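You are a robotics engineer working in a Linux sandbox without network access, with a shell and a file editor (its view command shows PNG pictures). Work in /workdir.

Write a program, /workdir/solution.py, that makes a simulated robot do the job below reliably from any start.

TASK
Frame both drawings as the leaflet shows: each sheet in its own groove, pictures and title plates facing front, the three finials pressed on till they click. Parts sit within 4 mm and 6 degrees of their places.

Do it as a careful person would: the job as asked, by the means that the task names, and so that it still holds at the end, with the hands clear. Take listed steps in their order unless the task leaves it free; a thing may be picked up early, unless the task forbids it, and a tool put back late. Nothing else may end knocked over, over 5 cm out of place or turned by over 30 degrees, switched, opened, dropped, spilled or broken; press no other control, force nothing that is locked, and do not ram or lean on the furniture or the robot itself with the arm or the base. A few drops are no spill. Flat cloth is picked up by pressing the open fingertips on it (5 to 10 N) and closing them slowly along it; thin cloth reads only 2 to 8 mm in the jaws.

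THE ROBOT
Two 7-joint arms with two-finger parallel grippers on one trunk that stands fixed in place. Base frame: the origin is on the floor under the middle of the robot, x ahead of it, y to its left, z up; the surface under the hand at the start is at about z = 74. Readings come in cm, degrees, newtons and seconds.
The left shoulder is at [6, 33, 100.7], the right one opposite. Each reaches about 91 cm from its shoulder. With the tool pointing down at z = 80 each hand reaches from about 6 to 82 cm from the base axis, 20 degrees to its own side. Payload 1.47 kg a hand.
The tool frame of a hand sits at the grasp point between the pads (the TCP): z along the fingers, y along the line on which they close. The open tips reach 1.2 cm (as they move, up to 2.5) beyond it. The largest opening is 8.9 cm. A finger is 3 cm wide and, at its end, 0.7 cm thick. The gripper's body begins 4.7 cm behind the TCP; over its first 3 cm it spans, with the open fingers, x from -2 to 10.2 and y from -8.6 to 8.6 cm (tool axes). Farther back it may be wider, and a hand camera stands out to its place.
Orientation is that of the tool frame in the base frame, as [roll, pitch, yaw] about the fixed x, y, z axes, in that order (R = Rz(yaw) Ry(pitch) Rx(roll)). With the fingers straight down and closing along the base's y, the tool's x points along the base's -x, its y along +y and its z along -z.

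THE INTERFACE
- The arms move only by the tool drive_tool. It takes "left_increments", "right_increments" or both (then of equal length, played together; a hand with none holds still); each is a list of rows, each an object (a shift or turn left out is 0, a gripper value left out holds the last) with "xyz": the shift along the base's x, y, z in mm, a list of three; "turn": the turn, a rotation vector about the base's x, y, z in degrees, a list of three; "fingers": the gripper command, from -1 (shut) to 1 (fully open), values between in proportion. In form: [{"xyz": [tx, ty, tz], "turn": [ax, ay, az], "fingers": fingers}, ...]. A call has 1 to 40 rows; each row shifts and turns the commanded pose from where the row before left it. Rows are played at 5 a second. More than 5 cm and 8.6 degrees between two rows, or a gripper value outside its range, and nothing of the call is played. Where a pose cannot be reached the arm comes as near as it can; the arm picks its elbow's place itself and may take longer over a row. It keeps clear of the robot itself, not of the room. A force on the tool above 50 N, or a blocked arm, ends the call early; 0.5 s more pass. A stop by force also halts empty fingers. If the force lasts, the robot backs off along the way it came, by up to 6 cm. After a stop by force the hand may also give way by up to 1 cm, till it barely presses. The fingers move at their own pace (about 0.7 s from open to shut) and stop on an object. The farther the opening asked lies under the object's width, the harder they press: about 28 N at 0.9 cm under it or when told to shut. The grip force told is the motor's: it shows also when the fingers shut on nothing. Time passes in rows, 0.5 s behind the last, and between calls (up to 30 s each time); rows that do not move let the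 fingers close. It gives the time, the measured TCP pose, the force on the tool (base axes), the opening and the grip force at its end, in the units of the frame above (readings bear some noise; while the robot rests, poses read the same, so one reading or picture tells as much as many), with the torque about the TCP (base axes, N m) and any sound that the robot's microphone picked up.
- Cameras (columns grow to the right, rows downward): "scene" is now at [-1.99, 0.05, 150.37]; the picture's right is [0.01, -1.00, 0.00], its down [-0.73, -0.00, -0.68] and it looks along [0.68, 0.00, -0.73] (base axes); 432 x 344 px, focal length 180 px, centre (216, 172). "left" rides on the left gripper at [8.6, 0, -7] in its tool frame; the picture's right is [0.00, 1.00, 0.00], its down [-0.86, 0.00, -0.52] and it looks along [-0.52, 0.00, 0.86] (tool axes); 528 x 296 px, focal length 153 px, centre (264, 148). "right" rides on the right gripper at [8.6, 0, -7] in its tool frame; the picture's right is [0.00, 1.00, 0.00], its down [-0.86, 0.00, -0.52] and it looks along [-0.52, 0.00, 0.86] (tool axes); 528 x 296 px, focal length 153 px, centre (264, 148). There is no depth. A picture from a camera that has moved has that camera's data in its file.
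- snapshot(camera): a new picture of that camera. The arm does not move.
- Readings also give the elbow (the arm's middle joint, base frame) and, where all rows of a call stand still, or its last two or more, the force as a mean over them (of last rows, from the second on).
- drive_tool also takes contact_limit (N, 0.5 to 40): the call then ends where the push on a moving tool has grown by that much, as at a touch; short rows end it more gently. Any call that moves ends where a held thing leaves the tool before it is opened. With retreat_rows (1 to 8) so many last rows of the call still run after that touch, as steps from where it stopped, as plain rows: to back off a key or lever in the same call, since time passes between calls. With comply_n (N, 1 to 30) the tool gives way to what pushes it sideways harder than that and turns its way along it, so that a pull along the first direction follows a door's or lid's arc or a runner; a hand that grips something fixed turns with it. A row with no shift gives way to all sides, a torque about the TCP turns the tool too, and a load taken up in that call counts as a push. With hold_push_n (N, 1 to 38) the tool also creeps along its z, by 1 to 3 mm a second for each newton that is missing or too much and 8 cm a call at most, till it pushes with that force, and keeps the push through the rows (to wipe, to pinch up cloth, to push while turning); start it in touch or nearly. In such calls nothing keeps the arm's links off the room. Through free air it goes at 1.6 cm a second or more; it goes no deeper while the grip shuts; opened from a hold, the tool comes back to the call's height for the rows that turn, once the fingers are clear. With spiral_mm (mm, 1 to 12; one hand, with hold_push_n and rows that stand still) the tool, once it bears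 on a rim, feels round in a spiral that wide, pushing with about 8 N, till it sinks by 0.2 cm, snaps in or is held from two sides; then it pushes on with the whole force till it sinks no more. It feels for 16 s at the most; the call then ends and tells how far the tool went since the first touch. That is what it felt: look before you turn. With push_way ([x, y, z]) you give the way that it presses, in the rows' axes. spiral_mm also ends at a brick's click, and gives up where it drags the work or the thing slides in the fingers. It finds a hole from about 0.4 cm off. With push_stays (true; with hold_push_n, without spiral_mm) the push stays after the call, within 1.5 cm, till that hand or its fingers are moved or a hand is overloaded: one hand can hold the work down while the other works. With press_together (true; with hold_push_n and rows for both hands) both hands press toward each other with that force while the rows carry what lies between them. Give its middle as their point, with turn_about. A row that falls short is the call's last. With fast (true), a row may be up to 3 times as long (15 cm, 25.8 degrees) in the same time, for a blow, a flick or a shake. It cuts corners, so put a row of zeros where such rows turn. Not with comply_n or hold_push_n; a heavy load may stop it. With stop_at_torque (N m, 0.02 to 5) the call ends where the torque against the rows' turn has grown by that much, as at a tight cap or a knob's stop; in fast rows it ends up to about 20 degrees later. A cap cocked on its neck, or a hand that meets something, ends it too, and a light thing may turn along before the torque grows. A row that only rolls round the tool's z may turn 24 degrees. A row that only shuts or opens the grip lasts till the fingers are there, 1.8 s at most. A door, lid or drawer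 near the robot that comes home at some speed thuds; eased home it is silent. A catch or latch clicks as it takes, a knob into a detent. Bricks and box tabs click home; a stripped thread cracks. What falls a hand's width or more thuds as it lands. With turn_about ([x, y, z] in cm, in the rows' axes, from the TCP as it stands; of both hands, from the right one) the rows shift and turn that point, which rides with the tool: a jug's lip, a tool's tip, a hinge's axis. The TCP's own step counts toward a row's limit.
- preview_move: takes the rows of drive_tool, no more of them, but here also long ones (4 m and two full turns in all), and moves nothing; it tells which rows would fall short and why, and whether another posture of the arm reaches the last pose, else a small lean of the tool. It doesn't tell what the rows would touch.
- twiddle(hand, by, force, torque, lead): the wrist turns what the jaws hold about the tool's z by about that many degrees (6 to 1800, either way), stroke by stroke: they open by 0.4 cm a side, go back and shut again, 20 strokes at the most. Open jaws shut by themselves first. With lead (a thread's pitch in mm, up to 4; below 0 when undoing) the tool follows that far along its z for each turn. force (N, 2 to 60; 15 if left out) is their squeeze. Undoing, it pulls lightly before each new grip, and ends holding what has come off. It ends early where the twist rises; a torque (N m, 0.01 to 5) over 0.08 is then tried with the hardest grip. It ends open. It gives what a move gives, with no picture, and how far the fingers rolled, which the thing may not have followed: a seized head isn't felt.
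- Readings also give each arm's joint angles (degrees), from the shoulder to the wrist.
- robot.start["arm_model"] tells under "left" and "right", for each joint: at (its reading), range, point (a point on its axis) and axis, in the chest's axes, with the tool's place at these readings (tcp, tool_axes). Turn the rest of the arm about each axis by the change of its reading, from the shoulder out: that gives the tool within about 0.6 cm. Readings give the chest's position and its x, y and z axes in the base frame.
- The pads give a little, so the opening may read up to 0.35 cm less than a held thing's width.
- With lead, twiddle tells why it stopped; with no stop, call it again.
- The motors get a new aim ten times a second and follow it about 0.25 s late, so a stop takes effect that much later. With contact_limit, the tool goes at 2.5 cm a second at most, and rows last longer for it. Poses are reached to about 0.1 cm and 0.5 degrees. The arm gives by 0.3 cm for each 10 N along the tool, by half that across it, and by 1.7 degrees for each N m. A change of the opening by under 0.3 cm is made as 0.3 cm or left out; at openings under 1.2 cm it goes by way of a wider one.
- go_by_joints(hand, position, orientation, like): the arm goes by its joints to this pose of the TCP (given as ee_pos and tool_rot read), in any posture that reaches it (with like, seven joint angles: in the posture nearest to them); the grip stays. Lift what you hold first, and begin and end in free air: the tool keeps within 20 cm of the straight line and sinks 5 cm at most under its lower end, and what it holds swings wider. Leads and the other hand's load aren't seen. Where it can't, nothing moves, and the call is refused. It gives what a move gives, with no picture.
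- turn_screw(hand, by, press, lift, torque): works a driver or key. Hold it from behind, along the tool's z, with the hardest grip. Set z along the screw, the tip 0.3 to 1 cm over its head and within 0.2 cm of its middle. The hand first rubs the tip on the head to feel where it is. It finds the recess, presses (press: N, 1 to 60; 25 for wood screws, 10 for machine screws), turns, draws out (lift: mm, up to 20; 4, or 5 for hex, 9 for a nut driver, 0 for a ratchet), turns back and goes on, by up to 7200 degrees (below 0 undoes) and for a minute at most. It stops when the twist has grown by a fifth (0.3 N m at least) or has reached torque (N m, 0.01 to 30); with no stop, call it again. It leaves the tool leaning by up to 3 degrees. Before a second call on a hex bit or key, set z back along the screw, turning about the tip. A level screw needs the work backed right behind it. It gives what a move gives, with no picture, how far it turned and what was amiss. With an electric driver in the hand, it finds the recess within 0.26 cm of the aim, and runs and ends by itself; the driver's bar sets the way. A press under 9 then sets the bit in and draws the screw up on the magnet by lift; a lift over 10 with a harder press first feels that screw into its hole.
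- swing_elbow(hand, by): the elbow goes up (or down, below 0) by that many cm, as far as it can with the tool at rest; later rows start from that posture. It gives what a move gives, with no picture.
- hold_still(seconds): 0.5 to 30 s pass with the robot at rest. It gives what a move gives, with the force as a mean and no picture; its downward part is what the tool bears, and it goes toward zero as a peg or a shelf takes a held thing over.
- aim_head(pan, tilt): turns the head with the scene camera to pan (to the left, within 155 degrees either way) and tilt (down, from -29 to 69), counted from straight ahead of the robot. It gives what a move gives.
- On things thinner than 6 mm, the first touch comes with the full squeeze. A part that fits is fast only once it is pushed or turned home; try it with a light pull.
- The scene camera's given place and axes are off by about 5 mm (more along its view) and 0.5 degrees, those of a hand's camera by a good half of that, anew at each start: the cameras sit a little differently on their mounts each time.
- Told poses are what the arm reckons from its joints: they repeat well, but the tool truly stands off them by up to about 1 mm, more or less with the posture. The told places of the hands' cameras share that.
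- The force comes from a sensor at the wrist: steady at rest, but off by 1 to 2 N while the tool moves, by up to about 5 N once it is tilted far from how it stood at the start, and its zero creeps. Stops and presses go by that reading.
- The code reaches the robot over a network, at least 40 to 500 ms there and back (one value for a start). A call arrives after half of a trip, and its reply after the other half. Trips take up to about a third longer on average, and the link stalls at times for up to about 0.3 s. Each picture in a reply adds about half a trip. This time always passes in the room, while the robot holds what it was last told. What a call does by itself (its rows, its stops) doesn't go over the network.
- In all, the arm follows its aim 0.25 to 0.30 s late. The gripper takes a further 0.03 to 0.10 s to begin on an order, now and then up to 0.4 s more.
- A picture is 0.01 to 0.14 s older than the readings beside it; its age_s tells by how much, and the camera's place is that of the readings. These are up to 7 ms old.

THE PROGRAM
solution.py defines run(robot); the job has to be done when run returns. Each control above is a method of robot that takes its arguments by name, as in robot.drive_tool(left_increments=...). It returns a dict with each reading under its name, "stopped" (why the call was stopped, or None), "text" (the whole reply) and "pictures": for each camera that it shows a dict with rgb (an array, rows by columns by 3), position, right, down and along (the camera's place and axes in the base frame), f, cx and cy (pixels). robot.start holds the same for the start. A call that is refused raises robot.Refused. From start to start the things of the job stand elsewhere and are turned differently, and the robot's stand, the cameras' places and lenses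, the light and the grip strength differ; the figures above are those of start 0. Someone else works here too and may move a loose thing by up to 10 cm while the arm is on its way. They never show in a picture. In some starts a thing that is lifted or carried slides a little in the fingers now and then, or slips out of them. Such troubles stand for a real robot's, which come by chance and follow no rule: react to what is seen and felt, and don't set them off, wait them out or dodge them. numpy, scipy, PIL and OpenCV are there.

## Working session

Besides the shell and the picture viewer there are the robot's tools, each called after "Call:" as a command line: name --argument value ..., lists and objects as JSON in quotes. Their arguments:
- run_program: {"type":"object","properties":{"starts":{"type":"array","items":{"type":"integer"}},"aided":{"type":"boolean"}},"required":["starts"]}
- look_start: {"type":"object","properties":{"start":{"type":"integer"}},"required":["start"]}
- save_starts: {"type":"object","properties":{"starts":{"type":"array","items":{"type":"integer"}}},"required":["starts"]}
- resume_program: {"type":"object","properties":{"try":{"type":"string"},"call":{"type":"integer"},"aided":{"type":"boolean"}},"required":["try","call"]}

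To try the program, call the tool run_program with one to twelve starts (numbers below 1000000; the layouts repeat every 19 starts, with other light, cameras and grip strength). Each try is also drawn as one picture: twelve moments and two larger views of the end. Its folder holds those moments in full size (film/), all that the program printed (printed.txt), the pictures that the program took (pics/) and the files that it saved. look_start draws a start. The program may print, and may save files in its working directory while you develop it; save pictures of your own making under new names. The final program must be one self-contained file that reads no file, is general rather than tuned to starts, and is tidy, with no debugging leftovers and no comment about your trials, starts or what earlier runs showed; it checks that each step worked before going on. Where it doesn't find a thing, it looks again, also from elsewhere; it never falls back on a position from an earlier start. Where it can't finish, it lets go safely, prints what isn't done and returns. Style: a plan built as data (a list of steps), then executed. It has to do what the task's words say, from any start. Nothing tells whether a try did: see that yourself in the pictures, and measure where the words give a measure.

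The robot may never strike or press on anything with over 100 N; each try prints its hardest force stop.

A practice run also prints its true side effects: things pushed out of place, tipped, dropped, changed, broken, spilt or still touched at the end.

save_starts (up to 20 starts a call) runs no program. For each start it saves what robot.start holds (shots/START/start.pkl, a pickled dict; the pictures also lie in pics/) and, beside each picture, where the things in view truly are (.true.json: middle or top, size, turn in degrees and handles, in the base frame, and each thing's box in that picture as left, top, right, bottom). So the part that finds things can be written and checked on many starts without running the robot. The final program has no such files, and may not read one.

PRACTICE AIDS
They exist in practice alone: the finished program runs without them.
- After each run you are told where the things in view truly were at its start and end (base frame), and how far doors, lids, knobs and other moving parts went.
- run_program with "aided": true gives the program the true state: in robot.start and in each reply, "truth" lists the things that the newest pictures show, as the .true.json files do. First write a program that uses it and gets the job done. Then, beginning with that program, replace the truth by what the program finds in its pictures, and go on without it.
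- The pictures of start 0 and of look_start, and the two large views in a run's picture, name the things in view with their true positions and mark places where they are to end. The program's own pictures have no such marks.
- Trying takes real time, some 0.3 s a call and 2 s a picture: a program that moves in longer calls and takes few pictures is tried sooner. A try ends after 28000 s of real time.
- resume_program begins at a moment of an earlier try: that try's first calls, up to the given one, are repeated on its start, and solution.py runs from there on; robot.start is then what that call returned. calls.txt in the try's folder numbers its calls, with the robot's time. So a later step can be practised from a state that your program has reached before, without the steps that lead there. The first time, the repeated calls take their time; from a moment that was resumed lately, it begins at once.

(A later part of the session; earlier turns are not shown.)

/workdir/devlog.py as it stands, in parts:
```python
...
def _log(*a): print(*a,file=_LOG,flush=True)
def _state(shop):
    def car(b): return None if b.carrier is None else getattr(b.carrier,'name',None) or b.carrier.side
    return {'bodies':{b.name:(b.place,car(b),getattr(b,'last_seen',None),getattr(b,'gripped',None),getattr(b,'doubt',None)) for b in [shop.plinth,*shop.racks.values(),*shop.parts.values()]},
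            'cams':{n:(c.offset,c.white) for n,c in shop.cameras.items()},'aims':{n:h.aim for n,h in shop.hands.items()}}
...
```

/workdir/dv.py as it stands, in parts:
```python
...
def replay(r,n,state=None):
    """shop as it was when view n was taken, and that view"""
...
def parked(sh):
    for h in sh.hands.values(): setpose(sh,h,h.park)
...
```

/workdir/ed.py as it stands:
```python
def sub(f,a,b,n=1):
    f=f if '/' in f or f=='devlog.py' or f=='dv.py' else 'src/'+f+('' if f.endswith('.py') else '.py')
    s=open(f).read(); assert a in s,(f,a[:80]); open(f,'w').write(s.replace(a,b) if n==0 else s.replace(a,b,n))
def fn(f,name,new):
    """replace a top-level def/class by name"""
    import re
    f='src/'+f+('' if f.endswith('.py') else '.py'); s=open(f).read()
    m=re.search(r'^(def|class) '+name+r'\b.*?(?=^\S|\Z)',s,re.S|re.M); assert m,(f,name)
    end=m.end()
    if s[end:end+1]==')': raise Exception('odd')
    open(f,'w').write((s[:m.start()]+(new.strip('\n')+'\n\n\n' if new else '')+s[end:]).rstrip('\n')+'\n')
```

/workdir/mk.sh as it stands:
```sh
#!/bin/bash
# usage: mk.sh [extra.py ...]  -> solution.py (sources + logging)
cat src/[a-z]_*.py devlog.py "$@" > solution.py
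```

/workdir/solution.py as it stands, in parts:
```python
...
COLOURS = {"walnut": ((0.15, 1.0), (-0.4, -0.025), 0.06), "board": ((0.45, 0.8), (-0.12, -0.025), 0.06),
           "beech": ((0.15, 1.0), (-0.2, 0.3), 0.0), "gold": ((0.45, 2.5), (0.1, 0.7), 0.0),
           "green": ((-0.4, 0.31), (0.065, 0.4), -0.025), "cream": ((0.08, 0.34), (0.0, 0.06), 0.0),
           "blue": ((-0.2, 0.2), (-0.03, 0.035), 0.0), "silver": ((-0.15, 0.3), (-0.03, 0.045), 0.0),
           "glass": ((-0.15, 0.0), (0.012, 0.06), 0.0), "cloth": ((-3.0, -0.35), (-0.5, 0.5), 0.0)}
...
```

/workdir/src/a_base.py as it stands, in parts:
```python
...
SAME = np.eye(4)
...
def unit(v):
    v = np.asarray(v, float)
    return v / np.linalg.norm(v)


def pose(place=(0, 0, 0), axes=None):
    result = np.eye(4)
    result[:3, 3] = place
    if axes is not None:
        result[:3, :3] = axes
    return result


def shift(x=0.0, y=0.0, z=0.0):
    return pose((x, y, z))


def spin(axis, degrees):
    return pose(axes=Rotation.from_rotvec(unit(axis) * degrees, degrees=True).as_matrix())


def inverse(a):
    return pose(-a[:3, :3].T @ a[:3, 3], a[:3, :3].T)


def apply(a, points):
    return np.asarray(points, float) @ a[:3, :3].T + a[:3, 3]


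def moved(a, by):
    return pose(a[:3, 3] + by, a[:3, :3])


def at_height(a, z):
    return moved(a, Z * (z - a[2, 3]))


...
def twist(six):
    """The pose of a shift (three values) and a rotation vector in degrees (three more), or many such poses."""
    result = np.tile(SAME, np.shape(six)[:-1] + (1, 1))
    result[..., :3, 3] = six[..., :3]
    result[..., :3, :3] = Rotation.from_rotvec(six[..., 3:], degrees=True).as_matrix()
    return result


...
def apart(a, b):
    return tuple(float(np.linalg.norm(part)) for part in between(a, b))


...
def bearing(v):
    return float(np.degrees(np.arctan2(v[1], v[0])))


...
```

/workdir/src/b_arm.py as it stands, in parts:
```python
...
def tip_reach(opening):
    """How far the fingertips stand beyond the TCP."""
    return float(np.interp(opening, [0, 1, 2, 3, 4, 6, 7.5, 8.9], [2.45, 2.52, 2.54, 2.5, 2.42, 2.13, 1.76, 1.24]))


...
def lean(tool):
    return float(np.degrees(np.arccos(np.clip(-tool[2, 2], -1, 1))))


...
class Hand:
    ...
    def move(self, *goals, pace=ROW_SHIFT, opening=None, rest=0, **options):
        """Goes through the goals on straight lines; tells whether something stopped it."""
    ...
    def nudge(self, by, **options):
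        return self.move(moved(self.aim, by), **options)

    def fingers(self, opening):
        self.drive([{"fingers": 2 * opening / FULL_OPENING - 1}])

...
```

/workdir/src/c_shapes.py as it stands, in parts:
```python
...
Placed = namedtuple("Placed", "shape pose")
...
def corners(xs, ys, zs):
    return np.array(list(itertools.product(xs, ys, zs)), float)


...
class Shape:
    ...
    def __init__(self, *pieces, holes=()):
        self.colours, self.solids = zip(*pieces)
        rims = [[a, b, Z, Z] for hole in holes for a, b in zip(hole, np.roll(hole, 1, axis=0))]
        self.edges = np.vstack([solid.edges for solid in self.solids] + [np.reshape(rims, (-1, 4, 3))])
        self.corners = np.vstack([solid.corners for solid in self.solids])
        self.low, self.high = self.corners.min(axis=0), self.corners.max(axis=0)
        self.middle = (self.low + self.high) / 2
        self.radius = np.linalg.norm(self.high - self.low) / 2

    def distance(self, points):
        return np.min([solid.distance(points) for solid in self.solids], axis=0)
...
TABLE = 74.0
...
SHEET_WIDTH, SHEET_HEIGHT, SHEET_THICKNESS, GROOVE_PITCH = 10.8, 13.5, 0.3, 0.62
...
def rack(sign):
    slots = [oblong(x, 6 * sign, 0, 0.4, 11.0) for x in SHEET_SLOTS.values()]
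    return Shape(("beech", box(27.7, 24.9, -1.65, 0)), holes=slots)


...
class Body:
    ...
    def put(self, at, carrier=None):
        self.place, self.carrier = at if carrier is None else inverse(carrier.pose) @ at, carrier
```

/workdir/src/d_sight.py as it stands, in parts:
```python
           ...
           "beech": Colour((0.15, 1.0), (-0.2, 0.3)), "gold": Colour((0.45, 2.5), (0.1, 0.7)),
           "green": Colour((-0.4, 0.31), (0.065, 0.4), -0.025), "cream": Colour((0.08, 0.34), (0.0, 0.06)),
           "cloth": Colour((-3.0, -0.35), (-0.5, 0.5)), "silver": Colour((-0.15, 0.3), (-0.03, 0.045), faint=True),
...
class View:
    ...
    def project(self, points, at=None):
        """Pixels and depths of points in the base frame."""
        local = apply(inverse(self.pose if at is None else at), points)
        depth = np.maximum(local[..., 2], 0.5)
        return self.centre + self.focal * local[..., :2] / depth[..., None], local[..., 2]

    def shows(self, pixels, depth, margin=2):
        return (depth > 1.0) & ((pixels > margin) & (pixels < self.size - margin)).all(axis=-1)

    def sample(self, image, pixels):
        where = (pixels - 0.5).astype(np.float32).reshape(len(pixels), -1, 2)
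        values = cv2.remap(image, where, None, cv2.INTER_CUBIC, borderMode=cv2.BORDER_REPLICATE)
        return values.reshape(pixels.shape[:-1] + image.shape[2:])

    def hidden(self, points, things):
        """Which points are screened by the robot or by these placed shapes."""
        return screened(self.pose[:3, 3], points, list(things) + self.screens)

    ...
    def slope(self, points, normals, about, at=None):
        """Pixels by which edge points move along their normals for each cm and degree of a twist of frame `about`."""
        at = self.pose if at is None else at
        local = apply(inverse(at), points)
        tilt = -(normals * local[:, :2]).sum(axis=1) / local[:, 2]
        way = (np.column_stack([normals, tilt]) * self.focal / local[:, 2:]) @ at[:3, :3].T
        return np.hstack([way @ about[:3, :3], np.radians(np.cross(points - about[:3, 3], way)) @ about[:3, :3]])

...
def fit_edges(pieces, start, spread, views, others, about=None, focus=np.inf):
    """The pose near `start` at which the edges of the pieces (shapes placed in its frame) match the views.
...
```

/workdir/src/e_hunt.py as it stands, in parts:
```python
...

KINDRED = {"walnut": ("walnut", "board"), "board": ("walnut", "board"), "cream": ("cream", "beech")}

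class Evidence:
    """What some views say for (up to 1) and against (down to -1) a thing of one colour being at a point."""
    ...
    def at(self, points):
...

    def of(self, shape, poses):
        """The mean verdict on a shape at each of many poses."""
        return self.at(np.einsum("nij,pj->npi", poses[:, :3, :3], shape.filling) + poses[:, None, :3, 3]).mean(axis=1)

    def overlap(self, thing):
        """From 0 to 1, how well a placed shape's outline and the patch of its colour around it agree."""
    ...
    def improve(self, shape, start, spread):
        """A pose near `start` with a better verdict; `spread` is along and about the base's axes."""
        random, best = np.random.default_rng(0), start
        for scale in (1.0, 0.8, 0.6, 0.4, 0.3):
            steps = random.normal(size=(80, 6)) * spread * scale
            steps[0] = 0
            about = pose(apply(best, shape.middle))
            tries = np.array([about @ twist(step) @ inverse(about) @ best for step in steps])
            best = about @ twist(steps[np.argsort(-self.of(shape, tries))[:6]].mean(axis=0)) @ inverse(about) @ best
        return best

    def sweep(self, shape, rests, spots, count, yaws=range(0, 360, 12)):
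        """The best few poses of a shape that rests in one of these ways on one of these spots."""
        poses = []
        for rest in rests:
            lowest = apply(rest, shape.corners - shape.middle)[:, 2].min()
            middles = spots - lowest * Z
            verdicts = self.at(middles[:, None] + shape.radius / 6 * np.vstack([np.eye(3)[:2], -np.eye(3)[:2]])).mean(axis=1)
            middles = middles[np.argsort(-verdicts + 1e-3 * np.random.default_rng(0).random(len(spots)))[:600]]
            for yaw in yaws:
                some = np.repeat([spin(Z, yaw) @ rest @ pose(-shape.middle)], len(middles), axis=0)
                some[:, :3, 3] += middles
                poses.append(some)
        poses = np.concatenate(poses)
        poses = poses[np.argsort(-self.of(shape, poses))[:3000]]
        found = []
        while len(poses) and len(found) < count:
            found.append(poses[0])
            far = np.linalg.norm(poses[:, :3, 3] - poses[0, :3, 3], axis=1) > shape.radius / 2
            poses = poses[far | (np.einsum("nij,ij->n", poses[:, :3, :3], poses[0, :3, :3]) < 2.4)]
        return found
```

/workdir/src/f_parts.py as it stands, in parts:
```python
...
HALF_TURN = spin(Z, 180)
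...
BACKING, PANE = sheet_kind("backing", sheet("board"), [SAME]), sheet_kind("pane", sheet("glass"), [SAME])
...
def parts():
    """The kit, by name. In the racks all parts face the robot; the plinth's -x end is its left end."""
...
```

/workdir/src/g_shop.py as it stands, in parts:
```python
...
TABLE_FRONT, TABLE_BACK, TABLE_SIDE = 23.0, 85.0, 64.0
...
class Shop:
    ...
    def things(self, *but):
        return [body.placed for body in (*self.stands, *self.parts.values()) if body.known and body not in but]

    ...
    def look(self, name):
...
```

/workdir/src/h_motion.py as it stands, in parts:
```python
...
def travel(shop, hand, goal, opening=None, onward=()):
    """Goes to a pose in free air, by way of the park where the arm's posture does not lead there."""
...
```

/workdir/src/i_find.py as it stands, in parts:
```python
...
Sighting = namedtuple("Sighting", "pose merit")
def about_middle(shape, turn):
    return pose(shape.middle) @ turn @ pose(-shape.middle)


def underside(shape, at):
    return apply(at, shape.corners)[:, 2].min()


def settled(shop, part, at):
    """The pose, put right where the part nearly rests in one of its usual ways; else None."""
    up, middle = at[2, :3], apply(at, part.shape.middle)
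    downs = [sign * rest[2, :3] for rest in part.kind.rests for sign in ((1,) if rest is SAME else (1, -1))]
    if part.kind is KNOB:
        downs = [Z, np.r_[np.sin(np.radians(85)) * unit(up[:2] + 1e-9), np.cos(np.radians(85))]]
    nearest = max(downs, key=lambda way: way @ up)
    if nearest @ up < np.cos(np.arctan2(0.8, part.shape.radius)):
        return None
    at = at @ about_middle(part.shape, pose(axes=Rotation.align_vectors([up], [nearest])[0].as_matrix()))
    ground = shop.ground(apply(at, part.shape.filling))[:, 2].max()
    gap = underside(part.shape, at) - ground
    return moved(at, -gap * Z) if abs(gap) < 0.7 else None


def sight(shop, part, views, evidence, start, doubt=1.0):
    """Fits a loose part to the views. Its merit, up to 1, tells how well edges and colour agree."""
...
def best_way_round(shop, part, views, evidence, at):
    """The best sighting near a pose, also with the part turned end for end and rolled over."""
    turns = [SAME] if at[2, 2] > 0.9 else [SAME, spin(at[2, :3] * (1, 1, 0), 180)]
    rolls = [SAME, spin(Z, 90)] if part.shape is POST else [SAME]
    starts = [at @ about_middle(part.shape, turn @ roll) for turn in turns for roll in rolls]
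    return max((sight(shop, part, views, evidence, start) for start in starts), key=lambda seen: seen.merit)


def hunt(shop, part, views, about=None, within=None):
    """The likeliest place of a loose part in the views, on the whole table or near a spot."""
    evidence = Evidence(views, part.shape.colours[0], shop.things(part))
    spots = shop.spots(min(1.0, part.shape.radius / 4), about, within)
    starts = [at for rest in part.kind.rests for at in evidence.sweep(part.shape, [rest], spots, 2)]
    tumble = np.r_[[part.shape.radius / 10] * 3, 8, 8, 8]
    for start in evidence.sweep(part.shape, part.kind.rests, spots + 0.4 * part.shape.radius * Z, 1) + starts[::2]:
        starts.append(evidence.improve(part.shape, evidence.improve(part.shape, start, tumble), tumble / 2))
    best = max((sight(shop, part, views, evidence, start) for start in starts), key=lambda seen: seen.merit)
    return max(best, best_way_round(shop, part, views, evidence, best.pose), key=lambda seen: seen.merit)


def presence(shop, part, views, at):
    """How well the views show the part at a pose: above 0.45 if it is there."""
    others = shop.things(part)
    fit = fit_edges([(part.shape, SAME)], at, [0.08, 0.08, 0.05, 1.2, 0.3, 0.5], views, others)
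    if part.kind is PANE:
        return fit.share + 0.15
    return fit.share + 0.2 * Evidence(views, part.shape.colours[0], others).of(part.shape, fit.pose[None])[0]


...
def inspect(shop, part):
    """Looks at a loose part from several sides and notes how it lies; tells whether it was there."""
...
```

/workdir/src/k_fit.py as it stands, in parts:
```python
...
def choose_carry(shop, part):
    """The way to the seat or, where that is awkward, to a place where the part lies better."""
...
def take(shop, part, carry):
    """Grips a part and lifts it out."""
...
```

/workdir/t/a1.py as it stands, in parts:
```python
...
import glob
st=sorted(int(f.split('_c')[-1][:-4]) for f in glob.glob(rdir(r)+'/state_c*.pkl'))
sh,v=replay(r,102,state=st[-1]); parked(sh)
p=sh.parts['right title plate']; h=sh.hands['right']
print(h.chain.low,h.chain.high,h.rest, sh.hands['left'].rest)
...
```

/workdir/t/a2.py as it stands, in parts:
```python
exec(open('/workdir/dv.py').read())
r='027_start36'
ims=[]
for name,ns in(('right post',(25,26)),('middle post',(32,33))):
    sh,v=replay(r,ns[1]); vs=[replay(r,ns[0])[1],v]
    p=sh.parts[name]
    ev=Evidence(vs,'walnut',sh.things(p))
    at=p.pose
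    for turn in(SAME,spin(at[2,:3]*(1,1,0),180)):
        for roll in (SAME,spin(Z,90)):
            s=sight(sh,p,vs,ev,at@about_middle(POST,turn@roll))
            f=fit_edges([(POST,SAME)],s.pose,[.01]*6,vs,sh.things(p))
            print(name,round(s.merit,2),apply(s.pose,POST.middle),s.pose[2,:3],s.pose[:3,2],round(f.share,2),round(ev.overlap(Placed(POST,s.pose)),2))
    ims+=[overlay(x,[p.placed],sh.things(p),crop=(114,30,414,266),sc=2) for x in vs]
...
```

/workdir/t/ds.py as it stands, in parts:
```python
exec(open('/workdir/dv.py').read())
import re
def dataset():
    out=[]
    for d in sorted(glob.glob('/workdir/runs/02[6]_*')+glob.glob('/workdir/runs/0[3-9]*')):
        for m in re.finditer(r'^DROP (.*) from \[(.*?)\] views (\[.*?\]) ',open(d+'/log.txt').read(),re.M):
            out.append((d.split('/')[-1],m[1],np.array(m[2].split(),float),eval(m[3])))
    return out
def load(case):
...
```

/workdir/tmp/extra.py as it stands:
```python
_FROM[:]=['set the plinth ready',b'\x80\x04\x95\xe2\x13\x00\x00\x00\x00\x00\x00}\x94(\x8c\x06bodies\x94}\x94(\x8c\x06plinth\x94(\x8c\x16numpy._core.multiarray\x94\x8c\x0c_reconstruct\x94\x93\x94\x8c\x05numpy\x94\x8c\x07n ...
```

View /workdir/tmp/m.png

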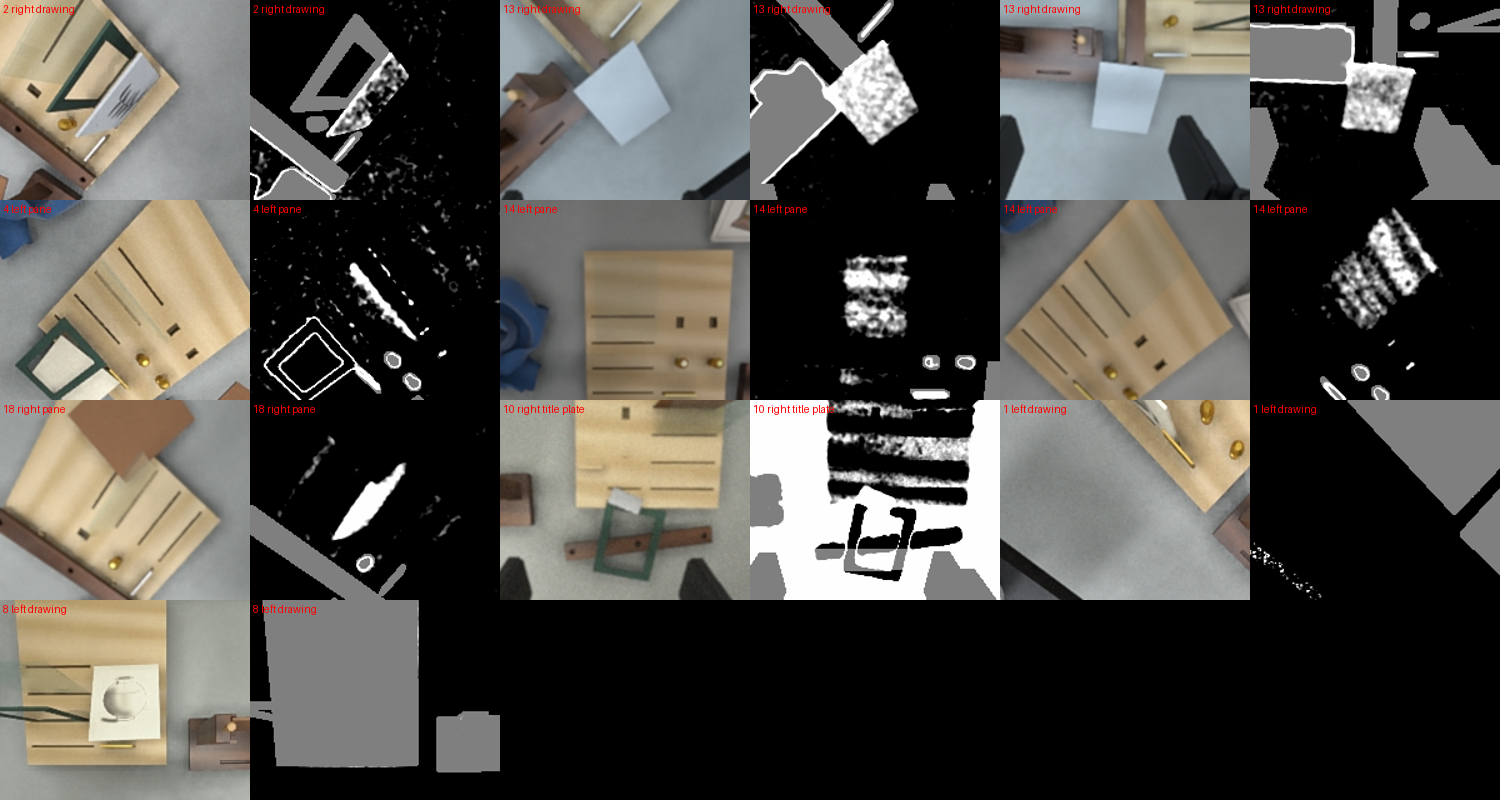

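```bash
cd /workdir && cat > t/a5.py <<'E'
exec(open('/workdir/dv.py').read())
from collections import defaultdict
for d in sorted(glob.glob('/workdir/runs/027_*')+glob.glob('/workdir/runs/021_*')):
    r=d.split('/')[-1]; S=defaultdict(list)
    st=sorted(int(f.split('_c')[-1][:-4]) for f in glob.glob(d+'/state_c*.pkl'))[1]
    for n in range(2,12):
        sh,v=replay(r,n,state=st)
        if v.camera.name=='scene': continue
        T=np.dstack(v.tints); T=cv2.GaussianBlur(T,(0,0),1)
        def add(k,pts,others):
            px,dp=v.project(pts); ok=v.shows(px,dp)&~v.hidden(pts,others)
            if ok.sum()>3: S[k]+=list(v.sample(T,px[ok]))
        for nm,key in(('left drawing','pot'),('right drawing','leaf'),('right title plate','silver')):
            p=sh.parts[nm]; e=apply(inverse(p.pose),v.pose[:3,3]); e=unit(e-p.shape.middle)
            if abs(e[1])<0.25: continue
            pts=corners(np.linspace(-4.5,4.5,8),[0],np.linspace(3,12.5,8)) if key!='silver' else corners(np.linspace(-2,2,8),[0],[0.5,0.9])
            add(key+('F' if e[1]<0 else 'B'),apply(p.pose,pts),[t for t in sh.things(p)])
        for k,b in sh.racks.items():
            add('beech',apply(b.pose,corners(np.linspace(6,13,9),np.linspace(-6,11,6),[0])),sh.things(b))
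    print(r[4:],' | '.join(f"{k} "+' '.join('%.2f..%.2f'%tuple(np.percentile(np.array(S[k])[:,j],(15,85))) for j in (0,1))+' %.3f..%.3f'%tuple(np.percentile(np.array(S[k])@(0,-.12,1),(15,85))) for k in ('beech','potF','leafF','silverF') if S[k]))
E
./py t/a5.py
```

```text
start11 beech -0.23..0.02 0.31..0.43 -0.004..0.008 | potF -0.24..0.02 0.14..0.16 0.003..0.007 | leafF -0.50..-0.14 -0.02..0.00 -0.008..-0.003 | silverF -0.32..-0.21 0.26..0.35 -0.015..-0.001
start13 beech -0.24..0.03 0.31..0.43 -0.005..0.008 | potF -0.31..-0.04 0.14..0.17 0.003..0.007 | leafF -0.45..-0.09 -0.02..-0.00 -0.008..-0.003 | silverF -0.31..-0.24 0.22..0.27 -0.012..-0.008
start14 beech -0.22..0.03 0.31..0.43 -0.005..0.008 | potF -0.30..-0.03 0.13..0.17 0.004..0.008 | leafF -0.45..-0.08 -0.02..0.00 -0.008..-0.004 | silverF -0.27..-0.17 0.18..0.23 -0.013..-0.009
start15 beech -0.31..-0.03 0.32..0.43 -0.003..0.011 | potF -0.24..0.00 0.14..0.17 0.001..0.006 | leafF -0.36..-0.01 -0.01..0.01 -0.011..-0.004 | silverF -0.27..-0.18 0.19..0.26 -0.014..-0.008
start16 beech -0.25..0.01 0.31..0.42 -0.005..0.006 | potF -0.31..-0.04 0.14..0.17 0.002..0.007 | leafF -0.41..-0.07 -0.02..-0.01 -0.010..-0.005 | silverF -0.23..-0.15 0.21..0.26 -0.018..-0.015
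start17 beech -0.25..0.02 0.32..0.43 -0.005..0.007 | potF -0.29..-0.05 0.14..0.20 0.002..0.007 | leafF -0.49..-0.13 -0.02..-0.00 -0.013..-0.002 | silverF -0.40..-0.32 0.23..0.29 -0.010..-0.002
start19 beech -0.27..0.06 0.31..0.44 -0.004..0.010 | potF -0.17..0.07 0.13..0.15 0.000..0.007 | leafF -0.48..-0.10 -0.01..0.01 -0.009..-0.004 | silverF -0.39..-0.22 0.25..0.34 -0.010..-0.001
start4 beech -0.23..0.02 0.31..0.43 -0.005..0.008 | potF -0.20..0.01 0.13..0.15 0.002..0.007 | leafF -0.48..-0.13 -0.02..0.00 -0.009..-0.001 | silverF -0.33..-0.27 0.23..0.27 -0.016..-0.010
start6 beech -0.24..0.01 0.31..0.43 -0.004..0.008 | potF -0.20..0.01 0.13..0.15 -0.000..0.007 | leafF -0.48..-0.12 -0.02..0.01 -0.008..-0.005 | silverF -0.35..-0.21 0.26..0.34 -0.008..0.002
start8 beech -0.30..-0.01 0.31..0.43 -0.006..0.007 | potF -0.30..-0.02 0.14..0.18 0.002..0.006 | leafF -0.44..-0.11 -0.03..-0.01 -0.009..-0.000 | silverF -0.41..-0.33 0.24..0.36 -0.020..0.000
start20 beech -0.28..0.03 0.31..0.43 -0.007..0.006 | potF -0.38..-0.10 0.14..0.17 0.002..0.006 | leafF -0.47..-0.07 -0.03..-0.02 -0.008..-0.004 | silverF -0.36..-0.29 0.21..0.26 -0.007..-0.003
start21 beech -0.22..0.03 0.31..0.44 -0.003..0.012 | potF -0.10..0.10 0.12..0.15 0.000..0.006 | leafF -0.48..-0.07 -0.02..0.01 -0.009..-0.005 | silverF -0.32..-0.25 0.23..0.29 -0.008..-0.004
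start22 beech -0.23..0.05 0.31..0.43 -0.004..0.008 | potF -0.12..0.15 0.13..0.14 0.001..0.004 | leafF -0.41..-0.06 -0.02..0.02 -0.009..-0.003 | silverF -0.31..-0.26 0.27..0.33 -0.011..-0.002
start23 beech -0.22..0.03 0.31..0.43 -0.008..0.006 | potF -0.20..0.03 0.13..0.14 0.001..0.005 | leafF -0.50..-0.14 -0.02..0.01 -0.010..-0.002 | silverF -0.30..-0.25 0.29..0.35 -0.014..-0.005
start24 beech -0.21..0.02 0.31..0.43 -0.005..0.010 | potF -0.33..-0.04 0.14..0.18 0.001..0.007 | leafF -0.45..-0.08 -0.02..0.00 -0.012..-0.003 | silverF -0.32..-0.21 0.18..0.25 -0.012..-0.004
start25 beech -0.28..-0.01 0.32..0.43 -0.004..0.010 | potF -0.18..0.04 0.13..0.14 0.001..0.006 | leafF -0.49..-0.10 -0.02..0.01 -0.010..-0.005 | silverF -0.32..-0.23 0.27..0.35 -0.011..0.002
start26 beech -0.28..-0.01 0.31..0.42 -0.004..0.009 | potF -0.28..-0.01 0.14..0.17 0.002..0.008 | leafF -0.46..-0.04 -0.02..-0.00 -0.008..-0.005 | silverF -0.36..-0.28 0.22..0.27 -0.010..-0.005
start27 beech -0.28..-0.02 0.31..0.43 -0.007..0.007 | potF -0.32..-0.03 0.14..0.17 0.003..0.007 | leafF -0.43..-0.10 -0.03..-0.01 -0.012..-0.003 | silverF -0.41..-0.22 0.25..0.31 -0.013..0.001
start28 beech -0.24..0.01 0.31..0.42 -0.005..0.007 | potF -0.32..-0.06 0.14..0.17 0.002..0.009 | leafF -0.41..-0.06 -0.02..-0.00 -0.008..-0.002 | silverF -0.37..-0.30 0.24..0.30 -0.012..-0.005
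start29 beech -0.26..0.01 0.31..0.43 -0.006..0.005 | potF -0.19..0.04 0.13..0.14 0.001..0.006 | leafF -0.48..-0.12 -0.02..0.00 -0.009..-0.003 | silverF -0.33..-0.26 0.25..0.34 -0.011..-0.001
start35 beech -0.27..0.01 0.31..0.42 -0.006..0.006 | potF -0.30..-0.04 0.14..0.16 0.003..0.008 | leafF -0.42..-0.08 -0.03..-0.01 -0.010..-0.005 | silverF -0.33..-0.24 0.19..0.25 -0.007..-0.003
start36 beech -0.30..0.00 0.32..0.43 -0.006..0.007 | potF -0.25..-0.00 0.14..0.19 0.001..0.006 | leafF -0.50..-0.10 -0.02..-0.01 -0.010..-0.003 | silverF -0.46..-0.40 0.26..0.32 -0.012..-0.006
```

```bash
cd /workdir && ./py - <<'E'
from ed import *
sub('d_sight','Colour((0.08, 0.34), (0.0, 0.06))','Colour((0.08, 0.25), (-0.015, 0.025), 0.0, -0.12)')
sub('e_hunt',''', "cream": ("cream", "beech")}''','}')
sub('e_hunt','''    def of(self, shape, poses):
        """The mean verdict on a shape at each of many poses."""
        return self.at(np.einsum("nij,pj->npi", poses[:, :3, :3], shape.filling) + poses[:, None, :3, 3]).mean(axis=1)
''','''    def on(self, points, poses):
        """The mean verdict on the points of a shape at each of many poses."""
        return self.at(points @ poses[:, :3, :3].transpose(0, 2, 1) + poses[:, None, :3, 3]).mean(axis=1)

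    def of(self, shape, poses):
        """The verdict on a shape at each of many poses. A flat one also has to end where its colour ends."""
        return self.on(shape.filling, poses) - (0.5 * self.on(shape.halo, poses) if shape.flat else 0)
''')
sub('c_shapes','''        self.radius = np.linalg.norm(self.high - self.low) / 2
''','''        self.radius = np.linalg.norm(self.high - self.low) / 2
        self.flat = (self.high - self.low).min() < 0.5
''')
sub('e_hunt','''            tries = np.array([about @ twist(step) @ inverse(about) @ best for step in steps])
''','''            tries = about @ twist(steps) @ inverse(about) @ best
''')
sub('e_hunt','''        poses = np.concatenate(poses)
        poses = poses[np.argsort(-self.of(shape, poses))[:3000]]
''','''        return self.choose(shape, np.concatenate(poses), count)

    def scatter(self, shape, spots, count):
        """The best few of many poses, turned at random, that pass through places of the shape's colour over these spots."""
        random = np.random.default_rng(0)
        places = (spots[:, None] + np.arange(0.3, 20, 1.2)[:, None] * Z).reshape(-1, 3)
        places = places[np.argsort(-self.at(places) + 0.1 * random.random(len(places)))[:400]]
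        poses = twist(np.c_[random.choice(places, 8000), Rotation.random(8000, random_state=0).as_rotvec(degrees=True)])
        return self.choose(shape, poses @ twist(np.c_[-random.choice(shape.filling, 8000), np.zeros((8000, 3))]), count)

    def choose(self, shape, poses, count):
        """The best few of these poses that differ from each other."""
        poses = poses[np.argsort(-self.of(shape, poses))[:3000]]
''')
sub('i_find','''    if part.kind is PANE:
        return fit.share + 0.15
    return fit.share + 0.2 * Evidence(views, part.shape.colours[0], others).of(part.shape, fit.pose[None])[0]
''','''    if COLOURS[part.shape.colours[0]].faint:
        return fit.share + 0.15
    return fit.share + 0.2 * Evidence(views, part.shape.colours[0], others).on(part.shape.filling, fit.pose[None])[0]
''')
fn('i_find','sight','''def sight(shop, part, views, evidence, start):
    """Fits a loose part to the views. Its merit, up to 1, tells how well edges and colour agree."""
    others, lever = shop.things(part), np.degrees(0.3 / part.shape.radius)

    def fitted(at, spread, bonus):
        fit = fit_edges([(part.shape, SAME)], at, spread, views, others, pose(apply(at, part.shape.middle)))
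        edges = fit.share * fit.support / (fit.support + 2) * (apply(fit.pose, part.shape.middle)[0] < TABLE_BACK - 2)
        sunk = max(TABLE - 0.15 - underside(part.shape, fit.pose), 0)
        return Sighting(fit.pose, bonus - 0.3 * sunk + np.sqrt(edges * evidence.overlap(Placed(part.shape, fit.pose))))

    free = fitted(start, [0.3] * 3 + [2 * lever] * 3, 0.0)
    rests = [settled(shop, part, at) for at in (free.pose, start)]
    sightings = [fitted(at, [0.2, 0.2, 0.04, 0.2, 0.2, lever], 0.015) for at in rests if at is not None]
    return max(sightings + [free] * (rests[0] is None), key=lambda seen: seen.merit)
''')
fn('i_find','hunt','''def hunt(shop, part, views, about=None, within=None):
    """The likeliest place of a loose part in the views, on the whole table or near a spot."""
    evidence, shape = Evidence(views, part.shape.colours[0], shop.things(part)), part.shape
    spots = shop.spots(min(1.0, shape.radius / 4), about, within)
    starts = [at for rest in part.kind.rests for at in evidence.sweep(shape, [rest], spots, 2)]
    tumble = np.r_[[shape.radius / 10] * 3, 8, 8, 8]
    tumbled = evidence.sweep(shape, part.kind.rests, spots + 0.4 * shape.radius * Z, 1) + starts[::2]
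    if shape.radius > 3:
        scattered = [evidence.improve(shape, at, 1.5 * tumble) for at in evidence.scatter(shape, spots, 16)]
        tumbled += evidence.choose(shape, np.array(scattered), 4)
    starts += [evidence.improve(shape, evidence.improve(shape, start, tumble), tumble / 2) for start in tumbled]
    best = max((sight(shop, part, views, evidence, start) for start in starts), key=lambda seen: seen.merit)
    return max(best, best_way_round(shop, part, views, evidence, best.pose), key=lambda seen: seen.merit)
''')
sub('i_find','''    """The best sighting near a pose, also with the part turned end for end and rolled over."""
    turns = [SAME] if at[2, 2] > 0.9 else [SAME, spin(at[2, :3] * (1, 1, 0), 180)]
''','''    """The best sighting near a pose, also with the part turned end for end and rolled over."""
    turns = [SAME] if at[2, 2] > 0.9 else [SAME, spin(at[2, :3] * (1, 1, 0), 180)]
    if part.shape.flat:
        turns = [SAME, spin(Y, 90)]
''')
E
cat > t/a6.py <<'E'
exec(open('/workdir/t/ds.py').read())
D=dataset()
sel=[int(a) for a in sys.argv[1:]] or range(len(D))
for i in sel:
    sh,p,vs,t=load(D[i])
    if t is None: continue
    t0=time.time(); s=hunt(sh,p,vs[1:],D[i][2],26); m=apply(s.pose,p.shape.middle); zz=apply(s.pose,p.shape.corners)[:,2]
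    print(i,p.name,f'merit {s.merit:.2f} err',m-t['centre'],'z err',np.array([zz.min(),zz.max()])-t['foot_top_z'],f'tilt {np.degrees(np.arccos(abs(s.pose[2,2]))):.0f}/{min(t["tilt"],180-t["tilt"])} [{time.time()-t0:.1f}s]',flush=True)
E
./py t/a6.py; ./py t/a2.py | grep -v name
```

```text
0 right backing merit 0.94 err [-0.13 -0.09  0.06] z err [-0.01  0.02] tilt 90/90 [3.9s]
1 left drawing merit 0.61 err [-0.16 -2.18  2.69] z err [0.87 4.52] tilt 72/90 [3.6s]
2 right drawing merit 0.46 err [ 1.48 20.9  -4.79] z err [-0.19 -9.5 ] tilt 79/3 [3.0s]
3 left mount merit 0.83 err [-0.1  -0.03 -0.12] z err [-0.03 -0.11] tilt 80/80 [3.2s]
4 left pane merit 0.07 err [ -8.05 -24.88  -4.54] z err [  2.   -11.19] tilt 90/3 [2.9s]
6 left title plate merit 0.89 err [-0.05 -0.06  0.11] z err [0.06 0.06] tilt 90/90 [3.3s]
7 right backing merit 0.69 err [-0.12  0.04 -0.24] z err [-0.21 -0.38] tilt 30/28 [3.1s]
8 left drawing merit 0.82 err [-0.07  0.01  0.05] z err [0.14 0.07] tilt 69/69 [3.4s]
9 right mount merit 0.78 err [-0.35 -0.01  0.39] z err [0.29 0.49] tilt 72/73 [3.6s]
10 right title plate merit 0.68 err [-0.12  0.01 -0.22] z err [ 0.03 -0.57] tilt 90/79 [3.7s]
11 right backing merit 0.69 err [-0.24 -0.01  0.14] z err [0.12 0.06] tilt 22/21 [3.3s]
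12 left drawing merit 0.84 err [-0.34  0.02  0.07] z err [ 0.1  -0.06] tilt 42/42 [3.7s]
13 right drawing merit 0.91 err [-0.03 -0.03  0.2 ] z err [0.16 0.24] tilt 71/71 [3.2s]
14 left pane merit 0.47 err [-0.33  0.12  0.11] z err [0.05 0.06] tilt 90/90 [3.7s]
15 top rail merit 0.81 err [ 0.01 -0.11 -0.02] z err [-0.04 -0.01] tilt 0/0 [4.7s]
16 left backing merit 0.36 err [ 5.14 -0.86 -6.86] z err [ -1.11 -12.71] tilt 87/0 [2.8s]
17 right backing merit 0.66 err [-0.57  1.35  1.23] z err [0.99 1.47] tilt 79/79 [2.6s]
18 right pane merit 0.56 err [ 0.01 -0.11  0.02] z err [0.05 0.08] tilt 1/0 [2.6s]
19 left title plate merit 0.75 err [ 0.1  -0.06 -0.1 ] z err [-0.25  0.04] tilt 6/0 [3.0s]
20 left title plate merit 0.84 err [ 0.45 -0.16 -2.58] z err [-1.66 -3.5 ] tilt 89/1 [2.8s]
21 top rail merit 0.86 err [-0.09  0.08  0.01] z err [0.   0.03] tilt 0/0 [3.6s]
22 left title plate merit 0.87 err [-0.11  0.13  0.07] z err [0.02 0.12] tilt 83/85 [2.5s]
23 right title plate merit 0.44 err [ 42.36  19.36 -32.94] z err [-32.39 -33.49] tilt 75/16 [2.5s]
right post 0.55 [ 67.79 -12.74  74.76] [-0.94  0.35  0.  ] [-0.12  0.99  0.  ] 0.7 0.81
right post 0.69 [ 67.54 -12.77  75.23] [ 0.32  0.95 -0.  ] [-0.12  0.99 -0.  ] 0.78 0.85
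right post 0.69 [ 67.78 -13.37  75.05] [-0.99  0.17  0.  ] [ 0.12 -0.99  0.  ] 0.7 0.8
right post 0.32 [ 67.77 -13.14  74.47] [0.46 0.89 0.  ] [ 0.12 -0.99  0.  ] 0.64 0.76
middle post 0.81 [62.15 -3.76 75.07] [-1. -0.  0.] [-0.14 -0.99  0.  ] 0.7 0.91
middle post 0.73 [62.18 -3.8  75.45] [-0.  1.  0.] [-0.14 -0.99  0.  ] 0.6 0.88
middle post 0.72 [62.24 -3.19 75.08] [-1.  0. -0.] [ 0.14  0.99 -0.  ] 0.6 0.86
middle post 0.67 [62.18 -3.8  75.47] [ 0.  1. -0.] [ 0.14  0.99 -0.  ] 0.55 0.81
```

```bash
cd /workdir && ./py - <<'E'
from ed import *
sub('i_find','''    if nearest @ up < np.cos(np.arctan2(0.8, part.shape.radius)):
        return None
    at = at @ about_middle(part.shape, pose(axes=Rotation.align_vectors([up], [nearest])[0].as_matrix()))
''','''    change = about_middle(part.shape, pose(axes=Rotation.align_vectors([up], [nearest])[0].as_matrix()))
    if np.linalg.norm(apply(change, part.shape.corners) - part.shape.corners, axis=1).max() > 0.8:
        return None
    at = at @ change
''')
sub('i_find',"    up, middle = at[2, :3], apply(at, part.shape.middle)\n","    up = at[2, :3]\n")
sub('i_find','''    sightings = [fitted(at, [0.2, 0.2, 0.04, 0.2, 0.2, lever], 0.015) for at in rests if at is not None]
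    return max(sightings + [free] * (rests[0] is None), key=lambda seen: seen.merit)
''','''    resting = [fitted(at, [0.2, 0.2, 0.04, 0.2, 0.2, lever], 0.05) for at in rests if at is not None]
    return max([free] + resting, key=lambda seen: seen.merit)
''')
E
cat > t/a7.py <<'E'
exec(open('/workdir/dv.py').read())
import re
seen=set()
for d in sorted(glob.glob('/workdir/runs/0[12][179]_*')):
    r=d.split('/')[-1]
    if int(r[:3])<19: continue
    L=open(d+'/log.txt').read().split('\n'); ns=[]
    for l in L:
        m=re.match(r'\s+c\d+ view (\d+) (left|right)',l)
        if m: ns.append(int(m[1]))
        elif re.match(r'STEP| hunt.*XX| anchor| presence| find_stand',l): ns=[]
        m=re.match(r' inspect (.*) True err (\[.*?\]) yaw (\S+)',l)
        if m:
            ns=ns[-2:] 
            try:
                sh,v=replay(r,ns[-1]); vs=[replay(r,n)[1] for n in ns[:-1]]+[v]
            except Exception as e: ns=[]; continue
            ns=[]; p=sh.parts[m[1].replace('rail','top rail') if m[1]=='rail' else m[1]]
            if not p.known or p.shape.flat or (r,p.name) in seen: continue
            seen.add((r,p.name))
            s=best_way_round(sh,p,vs,Evidence(vs,p.shape.colours[0],sh.things(p)),p.pose); mid=apply(s.pose,p.shape.middle)
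            t=min((t for t in v.truth if p.kind.name.split()[-1] in t['name']),key=lambda t:np.linalg.norm(mid-t['centre']))
            print(r,p.name,f'{s.merit:.2f} was',m[2],'now',mid-t['centre'],f"tilt {np.degrees(np.arccos(s.pose[2,2])):.0f}/{t['tilt']}",s.pose[2,:2],flush=True)
E
./py t/a7.py
```

```text
019_start0 right post 0.85 was [ 0.   -0.02 -0.02] now [ 0.   -0.02 -0.02] tilt 0/0 [0. 0.]
019_start0 right finial 0.86 was [ -0.2  -47.98  -0.45] now [ -0.2  -47.98  -0.45] tilt 85/0 [-0.99  0.05]
019_start10 right finial 0.85 was [  2.13 -49.17  -0.5 ] now [  2.13 -49.17  -0.5 ] tilt 85/0 [-1.   -0.03]
019_start10 left finial 0.84 was [0.05 0.08 0.05] now [0.05 0.08 0.05] tilt 85/85 [-0.99  0.06]
019_start18 middle post 0.81 was [ 0.15 -0.04 -0.04] now [ 0.15 -0.06 -0.04] tilt 0/0 [-0. -0.]
019_start18 left finial 0.86 was [ 0.05 -0.05  0.02] now [ 0.04 -0.05  0.03] tilt 85/85 [-0.99 -0.15]
019_start3 right post 0.89 was [ 0.14  0.01 -0.  ] now [ 0.14  0.01 -0.  ] tilt 90/90 [-1.  0.]
019_start3 right finial 0.91 was [0.08 0.07 0.14] now [0.08 0.07 0.14] tilt 85/85 [-0.99  0.1 ]
019_start4 left post 0.81 was [-0.01 -0.07  0.03] now [-0.01 -0.07  0.03] tilt 94/94 [-1.   -0.05]
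019_start6 left finial 0.82 was [-0.07  0.06  0.09] now [-0.07  0.06  0.09] tilt 85/85 [-1.    0.03]
019_start9 right post 0.77 was [-0.06  0.    0.13] now [-0.06  0.    0.13] tilt 9/9 [0.16 0.  ]
019_start9 left finial 0.85 was [-0.02 -0.    0.07] now [-0.03 -0.    0.07] tilt 85/85 [-1.   -0.03]
021_start11 left finial 0.86 was [ 0.09 -0.2   0.09] now [ 0.09 -0.2   0.09] tilt 85/85 [-1.   -0.01]
021_start13 left finial 0.84 was [0.07 0.12 0.04] now [0.07 0.12 0.04] tilt 85/86 [-1.    0.03]
021_start14 left finial 0.76 was [0.03 0.11 0.07] now [0.02 0.11 0.06] tilt 85/85 [-1.   -0.02]
021_start15 middle finial 0.83 was [ 0.11 -6.22  0.07] now [ 0.12 -6.22  0.07] tilt 85/85 [-0.99  0.09]
021_start15 left finial 0.90 was [-0.08  0.04  0.05] now [-0.08  0.04  0.05] tilt 85/85 [-0.99  0.08]
021_start16 middle finial 0.83 was [0.11 0.05 0.02] now [0.11 0.05 0.02] tilt 85/85 [-0.99  0.06]
021_start16 left finial 0.83 was [ 0.05 -0.05  0.04] now [ 0.05 -0.05  0.04] tilt 85/85 [-1.   -0.01]
021_start17 right finial 0.86 was [-0.09 -0.04  0.14] now [-0.09 -0.05  0.14] tilt 85/85 [-1.   -0.02]
021_start17 middle finial 0.87 was [-0.22 -3.7  -0.56] now [-0.22 -3.7  -0.56] tilt 85/0 [-0.99  0.14]
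021_start19 right post 0.86 was [-0.11  0.    0.02] now [-0.11  0.    0.02] tilt 0/0 [-0. -0.]
021_start19 right finial 0.86 was [ -0.29 -48.    -0.4 ] now [ -0.29 -48.    -0.4 ] tilt 85/0 [-1.    0.01]
021_start4 left post 0.80 was [-0.03 -0.08  0.07] now [-0.03 -0.08  0.07] tilt 94/94 [-0.99 -0.07]
021_start4 middle finial 0.80 was [ 4.46 -3.3  -0.53] now [ 4.46 -3.31 -0.53] tilt 85/0 [-0.99  0.06]
021_start6 left finial 0.80 was [-0.06  0.07  0.09] now [-0.06  0.07  0.09] tilt 85/85 [-1.   -0.03]
027_start22 right post 0.83 was [-0.01  0.14  0.  ] now [-0.01  0.14  0.  ] tilt 90/90 [ 1. -0.]
027_start23 left post 0.83 was [ 0.15 -0.14  0.01] now [ 0.15 -0.14  0.01] tilt 94/94 [-1.   -0.05]
027_start23 middle finial 0.84 was [0.03 0.03 0.03] now [0.03 0.03 0.03] tilt 85/85 [-1.   -0.03]
027_start25 left finial 0.85 was [ 0.02 -0.    0.11] now [ 0.03 -0.01  0.12] tilt 85/85 [-1.   -0.01]
027_start28 right post 0.70 was [0.14 0.13 0.08] now [0.12 0.11 0.07] tilt 9/9 [0.15 0.  ]
027_start28 left finial 0.84 was [ 0.09 -0.05  0.08] now [ 0.09 -0.05  0.08] tilt 85/85 [-0.99  0.09]
027_start29 right finial 0.86 was [-0.02 -0.03  0.13] now [-0.02 -0.03  0.13] tilt 85/85 [-1.    0.03]
027_start29 left finial 0.84 was [0.   0.05 0.06] now [0.   0.05 0.06] tilt 85/85 [-1.    0.03]
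027_start35 left finial 0.87 was [-0.1  -6.16  0.09] now [-0.1  -6.16  0.09] tilt 85/85 [-0.99 -0.05]
027_start35 middle finial 0.89 was [0.02 0.12 0.09] now [0.02 0.12 0.09] tilt 85/85 [-1.  0.]
027_start36 right post 0.88 was [ 0.14 -0.17  0.13] now [ 0.16 -0.1   0.08] tilt 90/90 [-1. -0.]
027_start36 middle post 0.84 was [-0.01 -0.06 -0.56] now [ 0.05 -0.06 -0.03] tilt 90/90 [-1. -0.]
```

```bash
cd /workdir && cat > t/a8.py <<'E'
exec(open('/workdir/dv.py').read())
r='027_start36'
for name,ns in(('right post',(25,26)),('middle post',(32,33))):
    sh,v=replay(r,ns[1]); vs=[replay(r,ns[0])[1],v]
    p=sh.parts[name]
    if 'middle' in name: sh.parts['right post'].put(keep)
    p.put(best_way_round(sh,p,vs,Evidence(vs,'walnut',sh.things(p)),p.pose).pose); keep=p.pose; parked(sh)
    t0=time.time()
    try:
        r_=choose_carry(sh,p); print(name,r_.hand.side,round(r_.cost),r_.hold.cost,f'cam {bearing(r_.take[:3,0]):.0f} lean {lean(r_.take):.0f} -> {bearing(r_.leave[:3,0]):.0f} {lean(r_.leave):.0f}',r_.stop is not None,time.time()-t0)
    except Trouble as e: print(e,time.time()-t0)
E
./py t/a8.py
```

```text
right post right 33 4 cam -83 lean 30 -> -88 60 False 7.77686882019043
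middle post right 81 27 cam 82 lean 45 -> -88 45 False 112.66676926612854
```

```bash
cd /workdir && cat res.py && cat > src/l_sheets.py <<'E'


# ---------------------------------------------------------------------------- picking up a sheet that has fallen

FINGERTIP, BITE, RAISED = 0.7, 2.0, 62.0

# path: tool poses from free air to the grip; grip: the last of them in the frame of the raised sheet
Lift = namedtuple("Lift", "path opening grip pried")


class Edge:
    """One edge of a sheet. It is raised about the hinge: a frame on the lower face at the opposite edge,
    with z toward this edge and y out of the upper face."""

    def __init__(self, at, quarter, aside, camera):
        self.at, self.quarter, self.aside, self.camera = at, quarter, aside, camera
        self.length = SHEET_WIDTH if quarter % 2 else SHEET_HEIGHT
        middle = at @ shift(z=SHEET_HEIGHT / 2) @ spin(Y, 90 * quarter)
        self.hinge = middle @ (SAME if middle[2, 1] > 0 else HALF_TURN) @ shift(aside, -SHEET_THICKNESS / 2, -self.length / 2)
        self.slope = np.degrees(np.arctan2(self.hinge[2, 2], self.hinge[2, 1]))

    def sheet(self, slope):
        """The pose of the sheet when it is raised to a slope."""
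        return self.hinge @ spin(X, self.slope - slope) @ inverse(self.hinge) @ self.at

    def tool(self, slope, pitch, depth, gap, opening, above=0.0):
        """The tool at a pitch, with the edge at a slope, `depth` inside the fingertips and `gap` over the lower pad."""
        corner = self.hinge @ spin(X, self.slope - slope) @ shift(0, above, self.length)
        return corner @ spin(X, slope - pitch) @ spin(Y, 180) @ shift(0, opening / 2 - gap, depth - tip_reach(opening)) @ self.camera

    def ending(self, path, slope, opening, pried=False):
        grip = self.tool(slope, slope, BITE, (opening - SHEET_THICKNESS) / 2, opening)
        return Lift(path + [grip], opening, inverse(self.sheet(slope)) @ grip, pried)

    def pinch(self, opening=2.2):
        """Straight over the edge of a sheet that stands steeply."""
        return self.ending([self.tool(self.slope, self.slope, -2.0, (opening - SHEET_THICKNESS) / 2, opening)], self.slope, opening)

    def scoop(self, pitch, depth, opening=3.0):
        """With one finger under an edge that is off the ground, and up with it."""
        hook = [self.tool(self.slope, pitch, inside, 0.25, opening) for inside in (depth - 3.5, depth)]
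        arc = [self.tool(*angles, depth, 0.0, opening) for angles in np.linspace((self.slope + 3, pitch), (RAISED - 6, RAISED), 9)]
        return self.ending(hook + arc, RAISED, opening)

    def pry(self, opening=4.0):
        """A flat sheet is pushed against a rack and up with the back of one finger, and sinks onto the other."""
        def pushing(slope, depth=0.0, beyond=0.0):
            pitch = np.interp(slope, (10, 82), (90, 55))
            return self.tool(slope, pitch, depth, opening + FINGERTIP + beyond, opening, SHEET_THICKNESS / 2)

        path = [pushing(0, -2.5, 1.2), pushing(0, 0, 1.2)] + [pushing(slope) for slope in np.linspace(0, 82, 37)]
        return self.ending(path + [moved(path[-1], 0.6 * Z)], RAISED + 8, opening, True)
E
cat > tmp/x1.py <<'E'
def _tr(shop,key='backing'):
    v=shop.look('scene'); _log('TRUTH',[(t['centre'],t['yaw'],t['tilt']) for t in v.truth if key in t['name']])
def _exp(shop,name):
    part=shop.parts[name]; rack=shop.racks['left']
    take(shop,part,choose_carry(shop,part)); hand=part.carrier
    # lay down in front of the rack, top toward the robot
    flat=rack.pose@shift(-13.85-2.0,-5,0)@spin(Z,-90)@spin(X,90); flat=at_height(flat,TABLE+0.15)
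    best=None
    for cam in (SAME,HALF_TURN):
        e=Edge(flat,0,0,cam); l=e.scoop(45,0.4)
        if apart(l.grip,inverse(part.place))[1]<20: best=l
    goal=moved(best.path[-1]@inverse(best.grip)@inverse(part.place),0.1*Z)
    _log('goal',goal[:3,3],bearing(goal[:3,0]),lean(goal))
    travel(shop,hand,moved(goal,3*Z)); hand.move(goal,pace=0.3,contact_limit=3); hand.fingers(3.0)
    hand.move(*best.path[:1:-1],pace=1.0); _tr(shop)
    hand.move(hand.aim@shift(z=-4),pace=1.0); hand.nudge(8*Z); part.put(flat); _tr(shop)
    _log('INSPECT',inspect(shop,part)); _pk.dump(_state(shop),open('state_x.pkl','wb')); _log('HERE',_N[1])
    raise SystemExit
_mp=make_plan
def make_plan(): return [s._replace(action=_exp) if s.words=='fit the left backing' else s for s in _mp()]
E
python3 res.py 027_start26 "fit the left backing"; ./mk.sh tmp/extra.py tmp/x1.py
```

```text
# usage: res.py RUN "step words" -> writes tmp/extra.py, prints the call number
import sys,glob,re,pickle
d=glob.glob(f'/workdir/runs/{sys.argv[1]}')[0]
m=re.search(r'STEP ('+sys.argv[2]+r'[^\n]*) c(\d+)',open(d+'/log.txt').read())
open('/workdir/tmp/extra.py','w').write(f'_FROM[:]=[{m[1]!r},{open(f"{d}/state_c{m[2]}.pkl","rb").read()!r}]; _N[1]={m[2]}\n')
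print(d.split('/')[-1],m[1],'call',m[2])
027_start26 fit the left backing call 96
```

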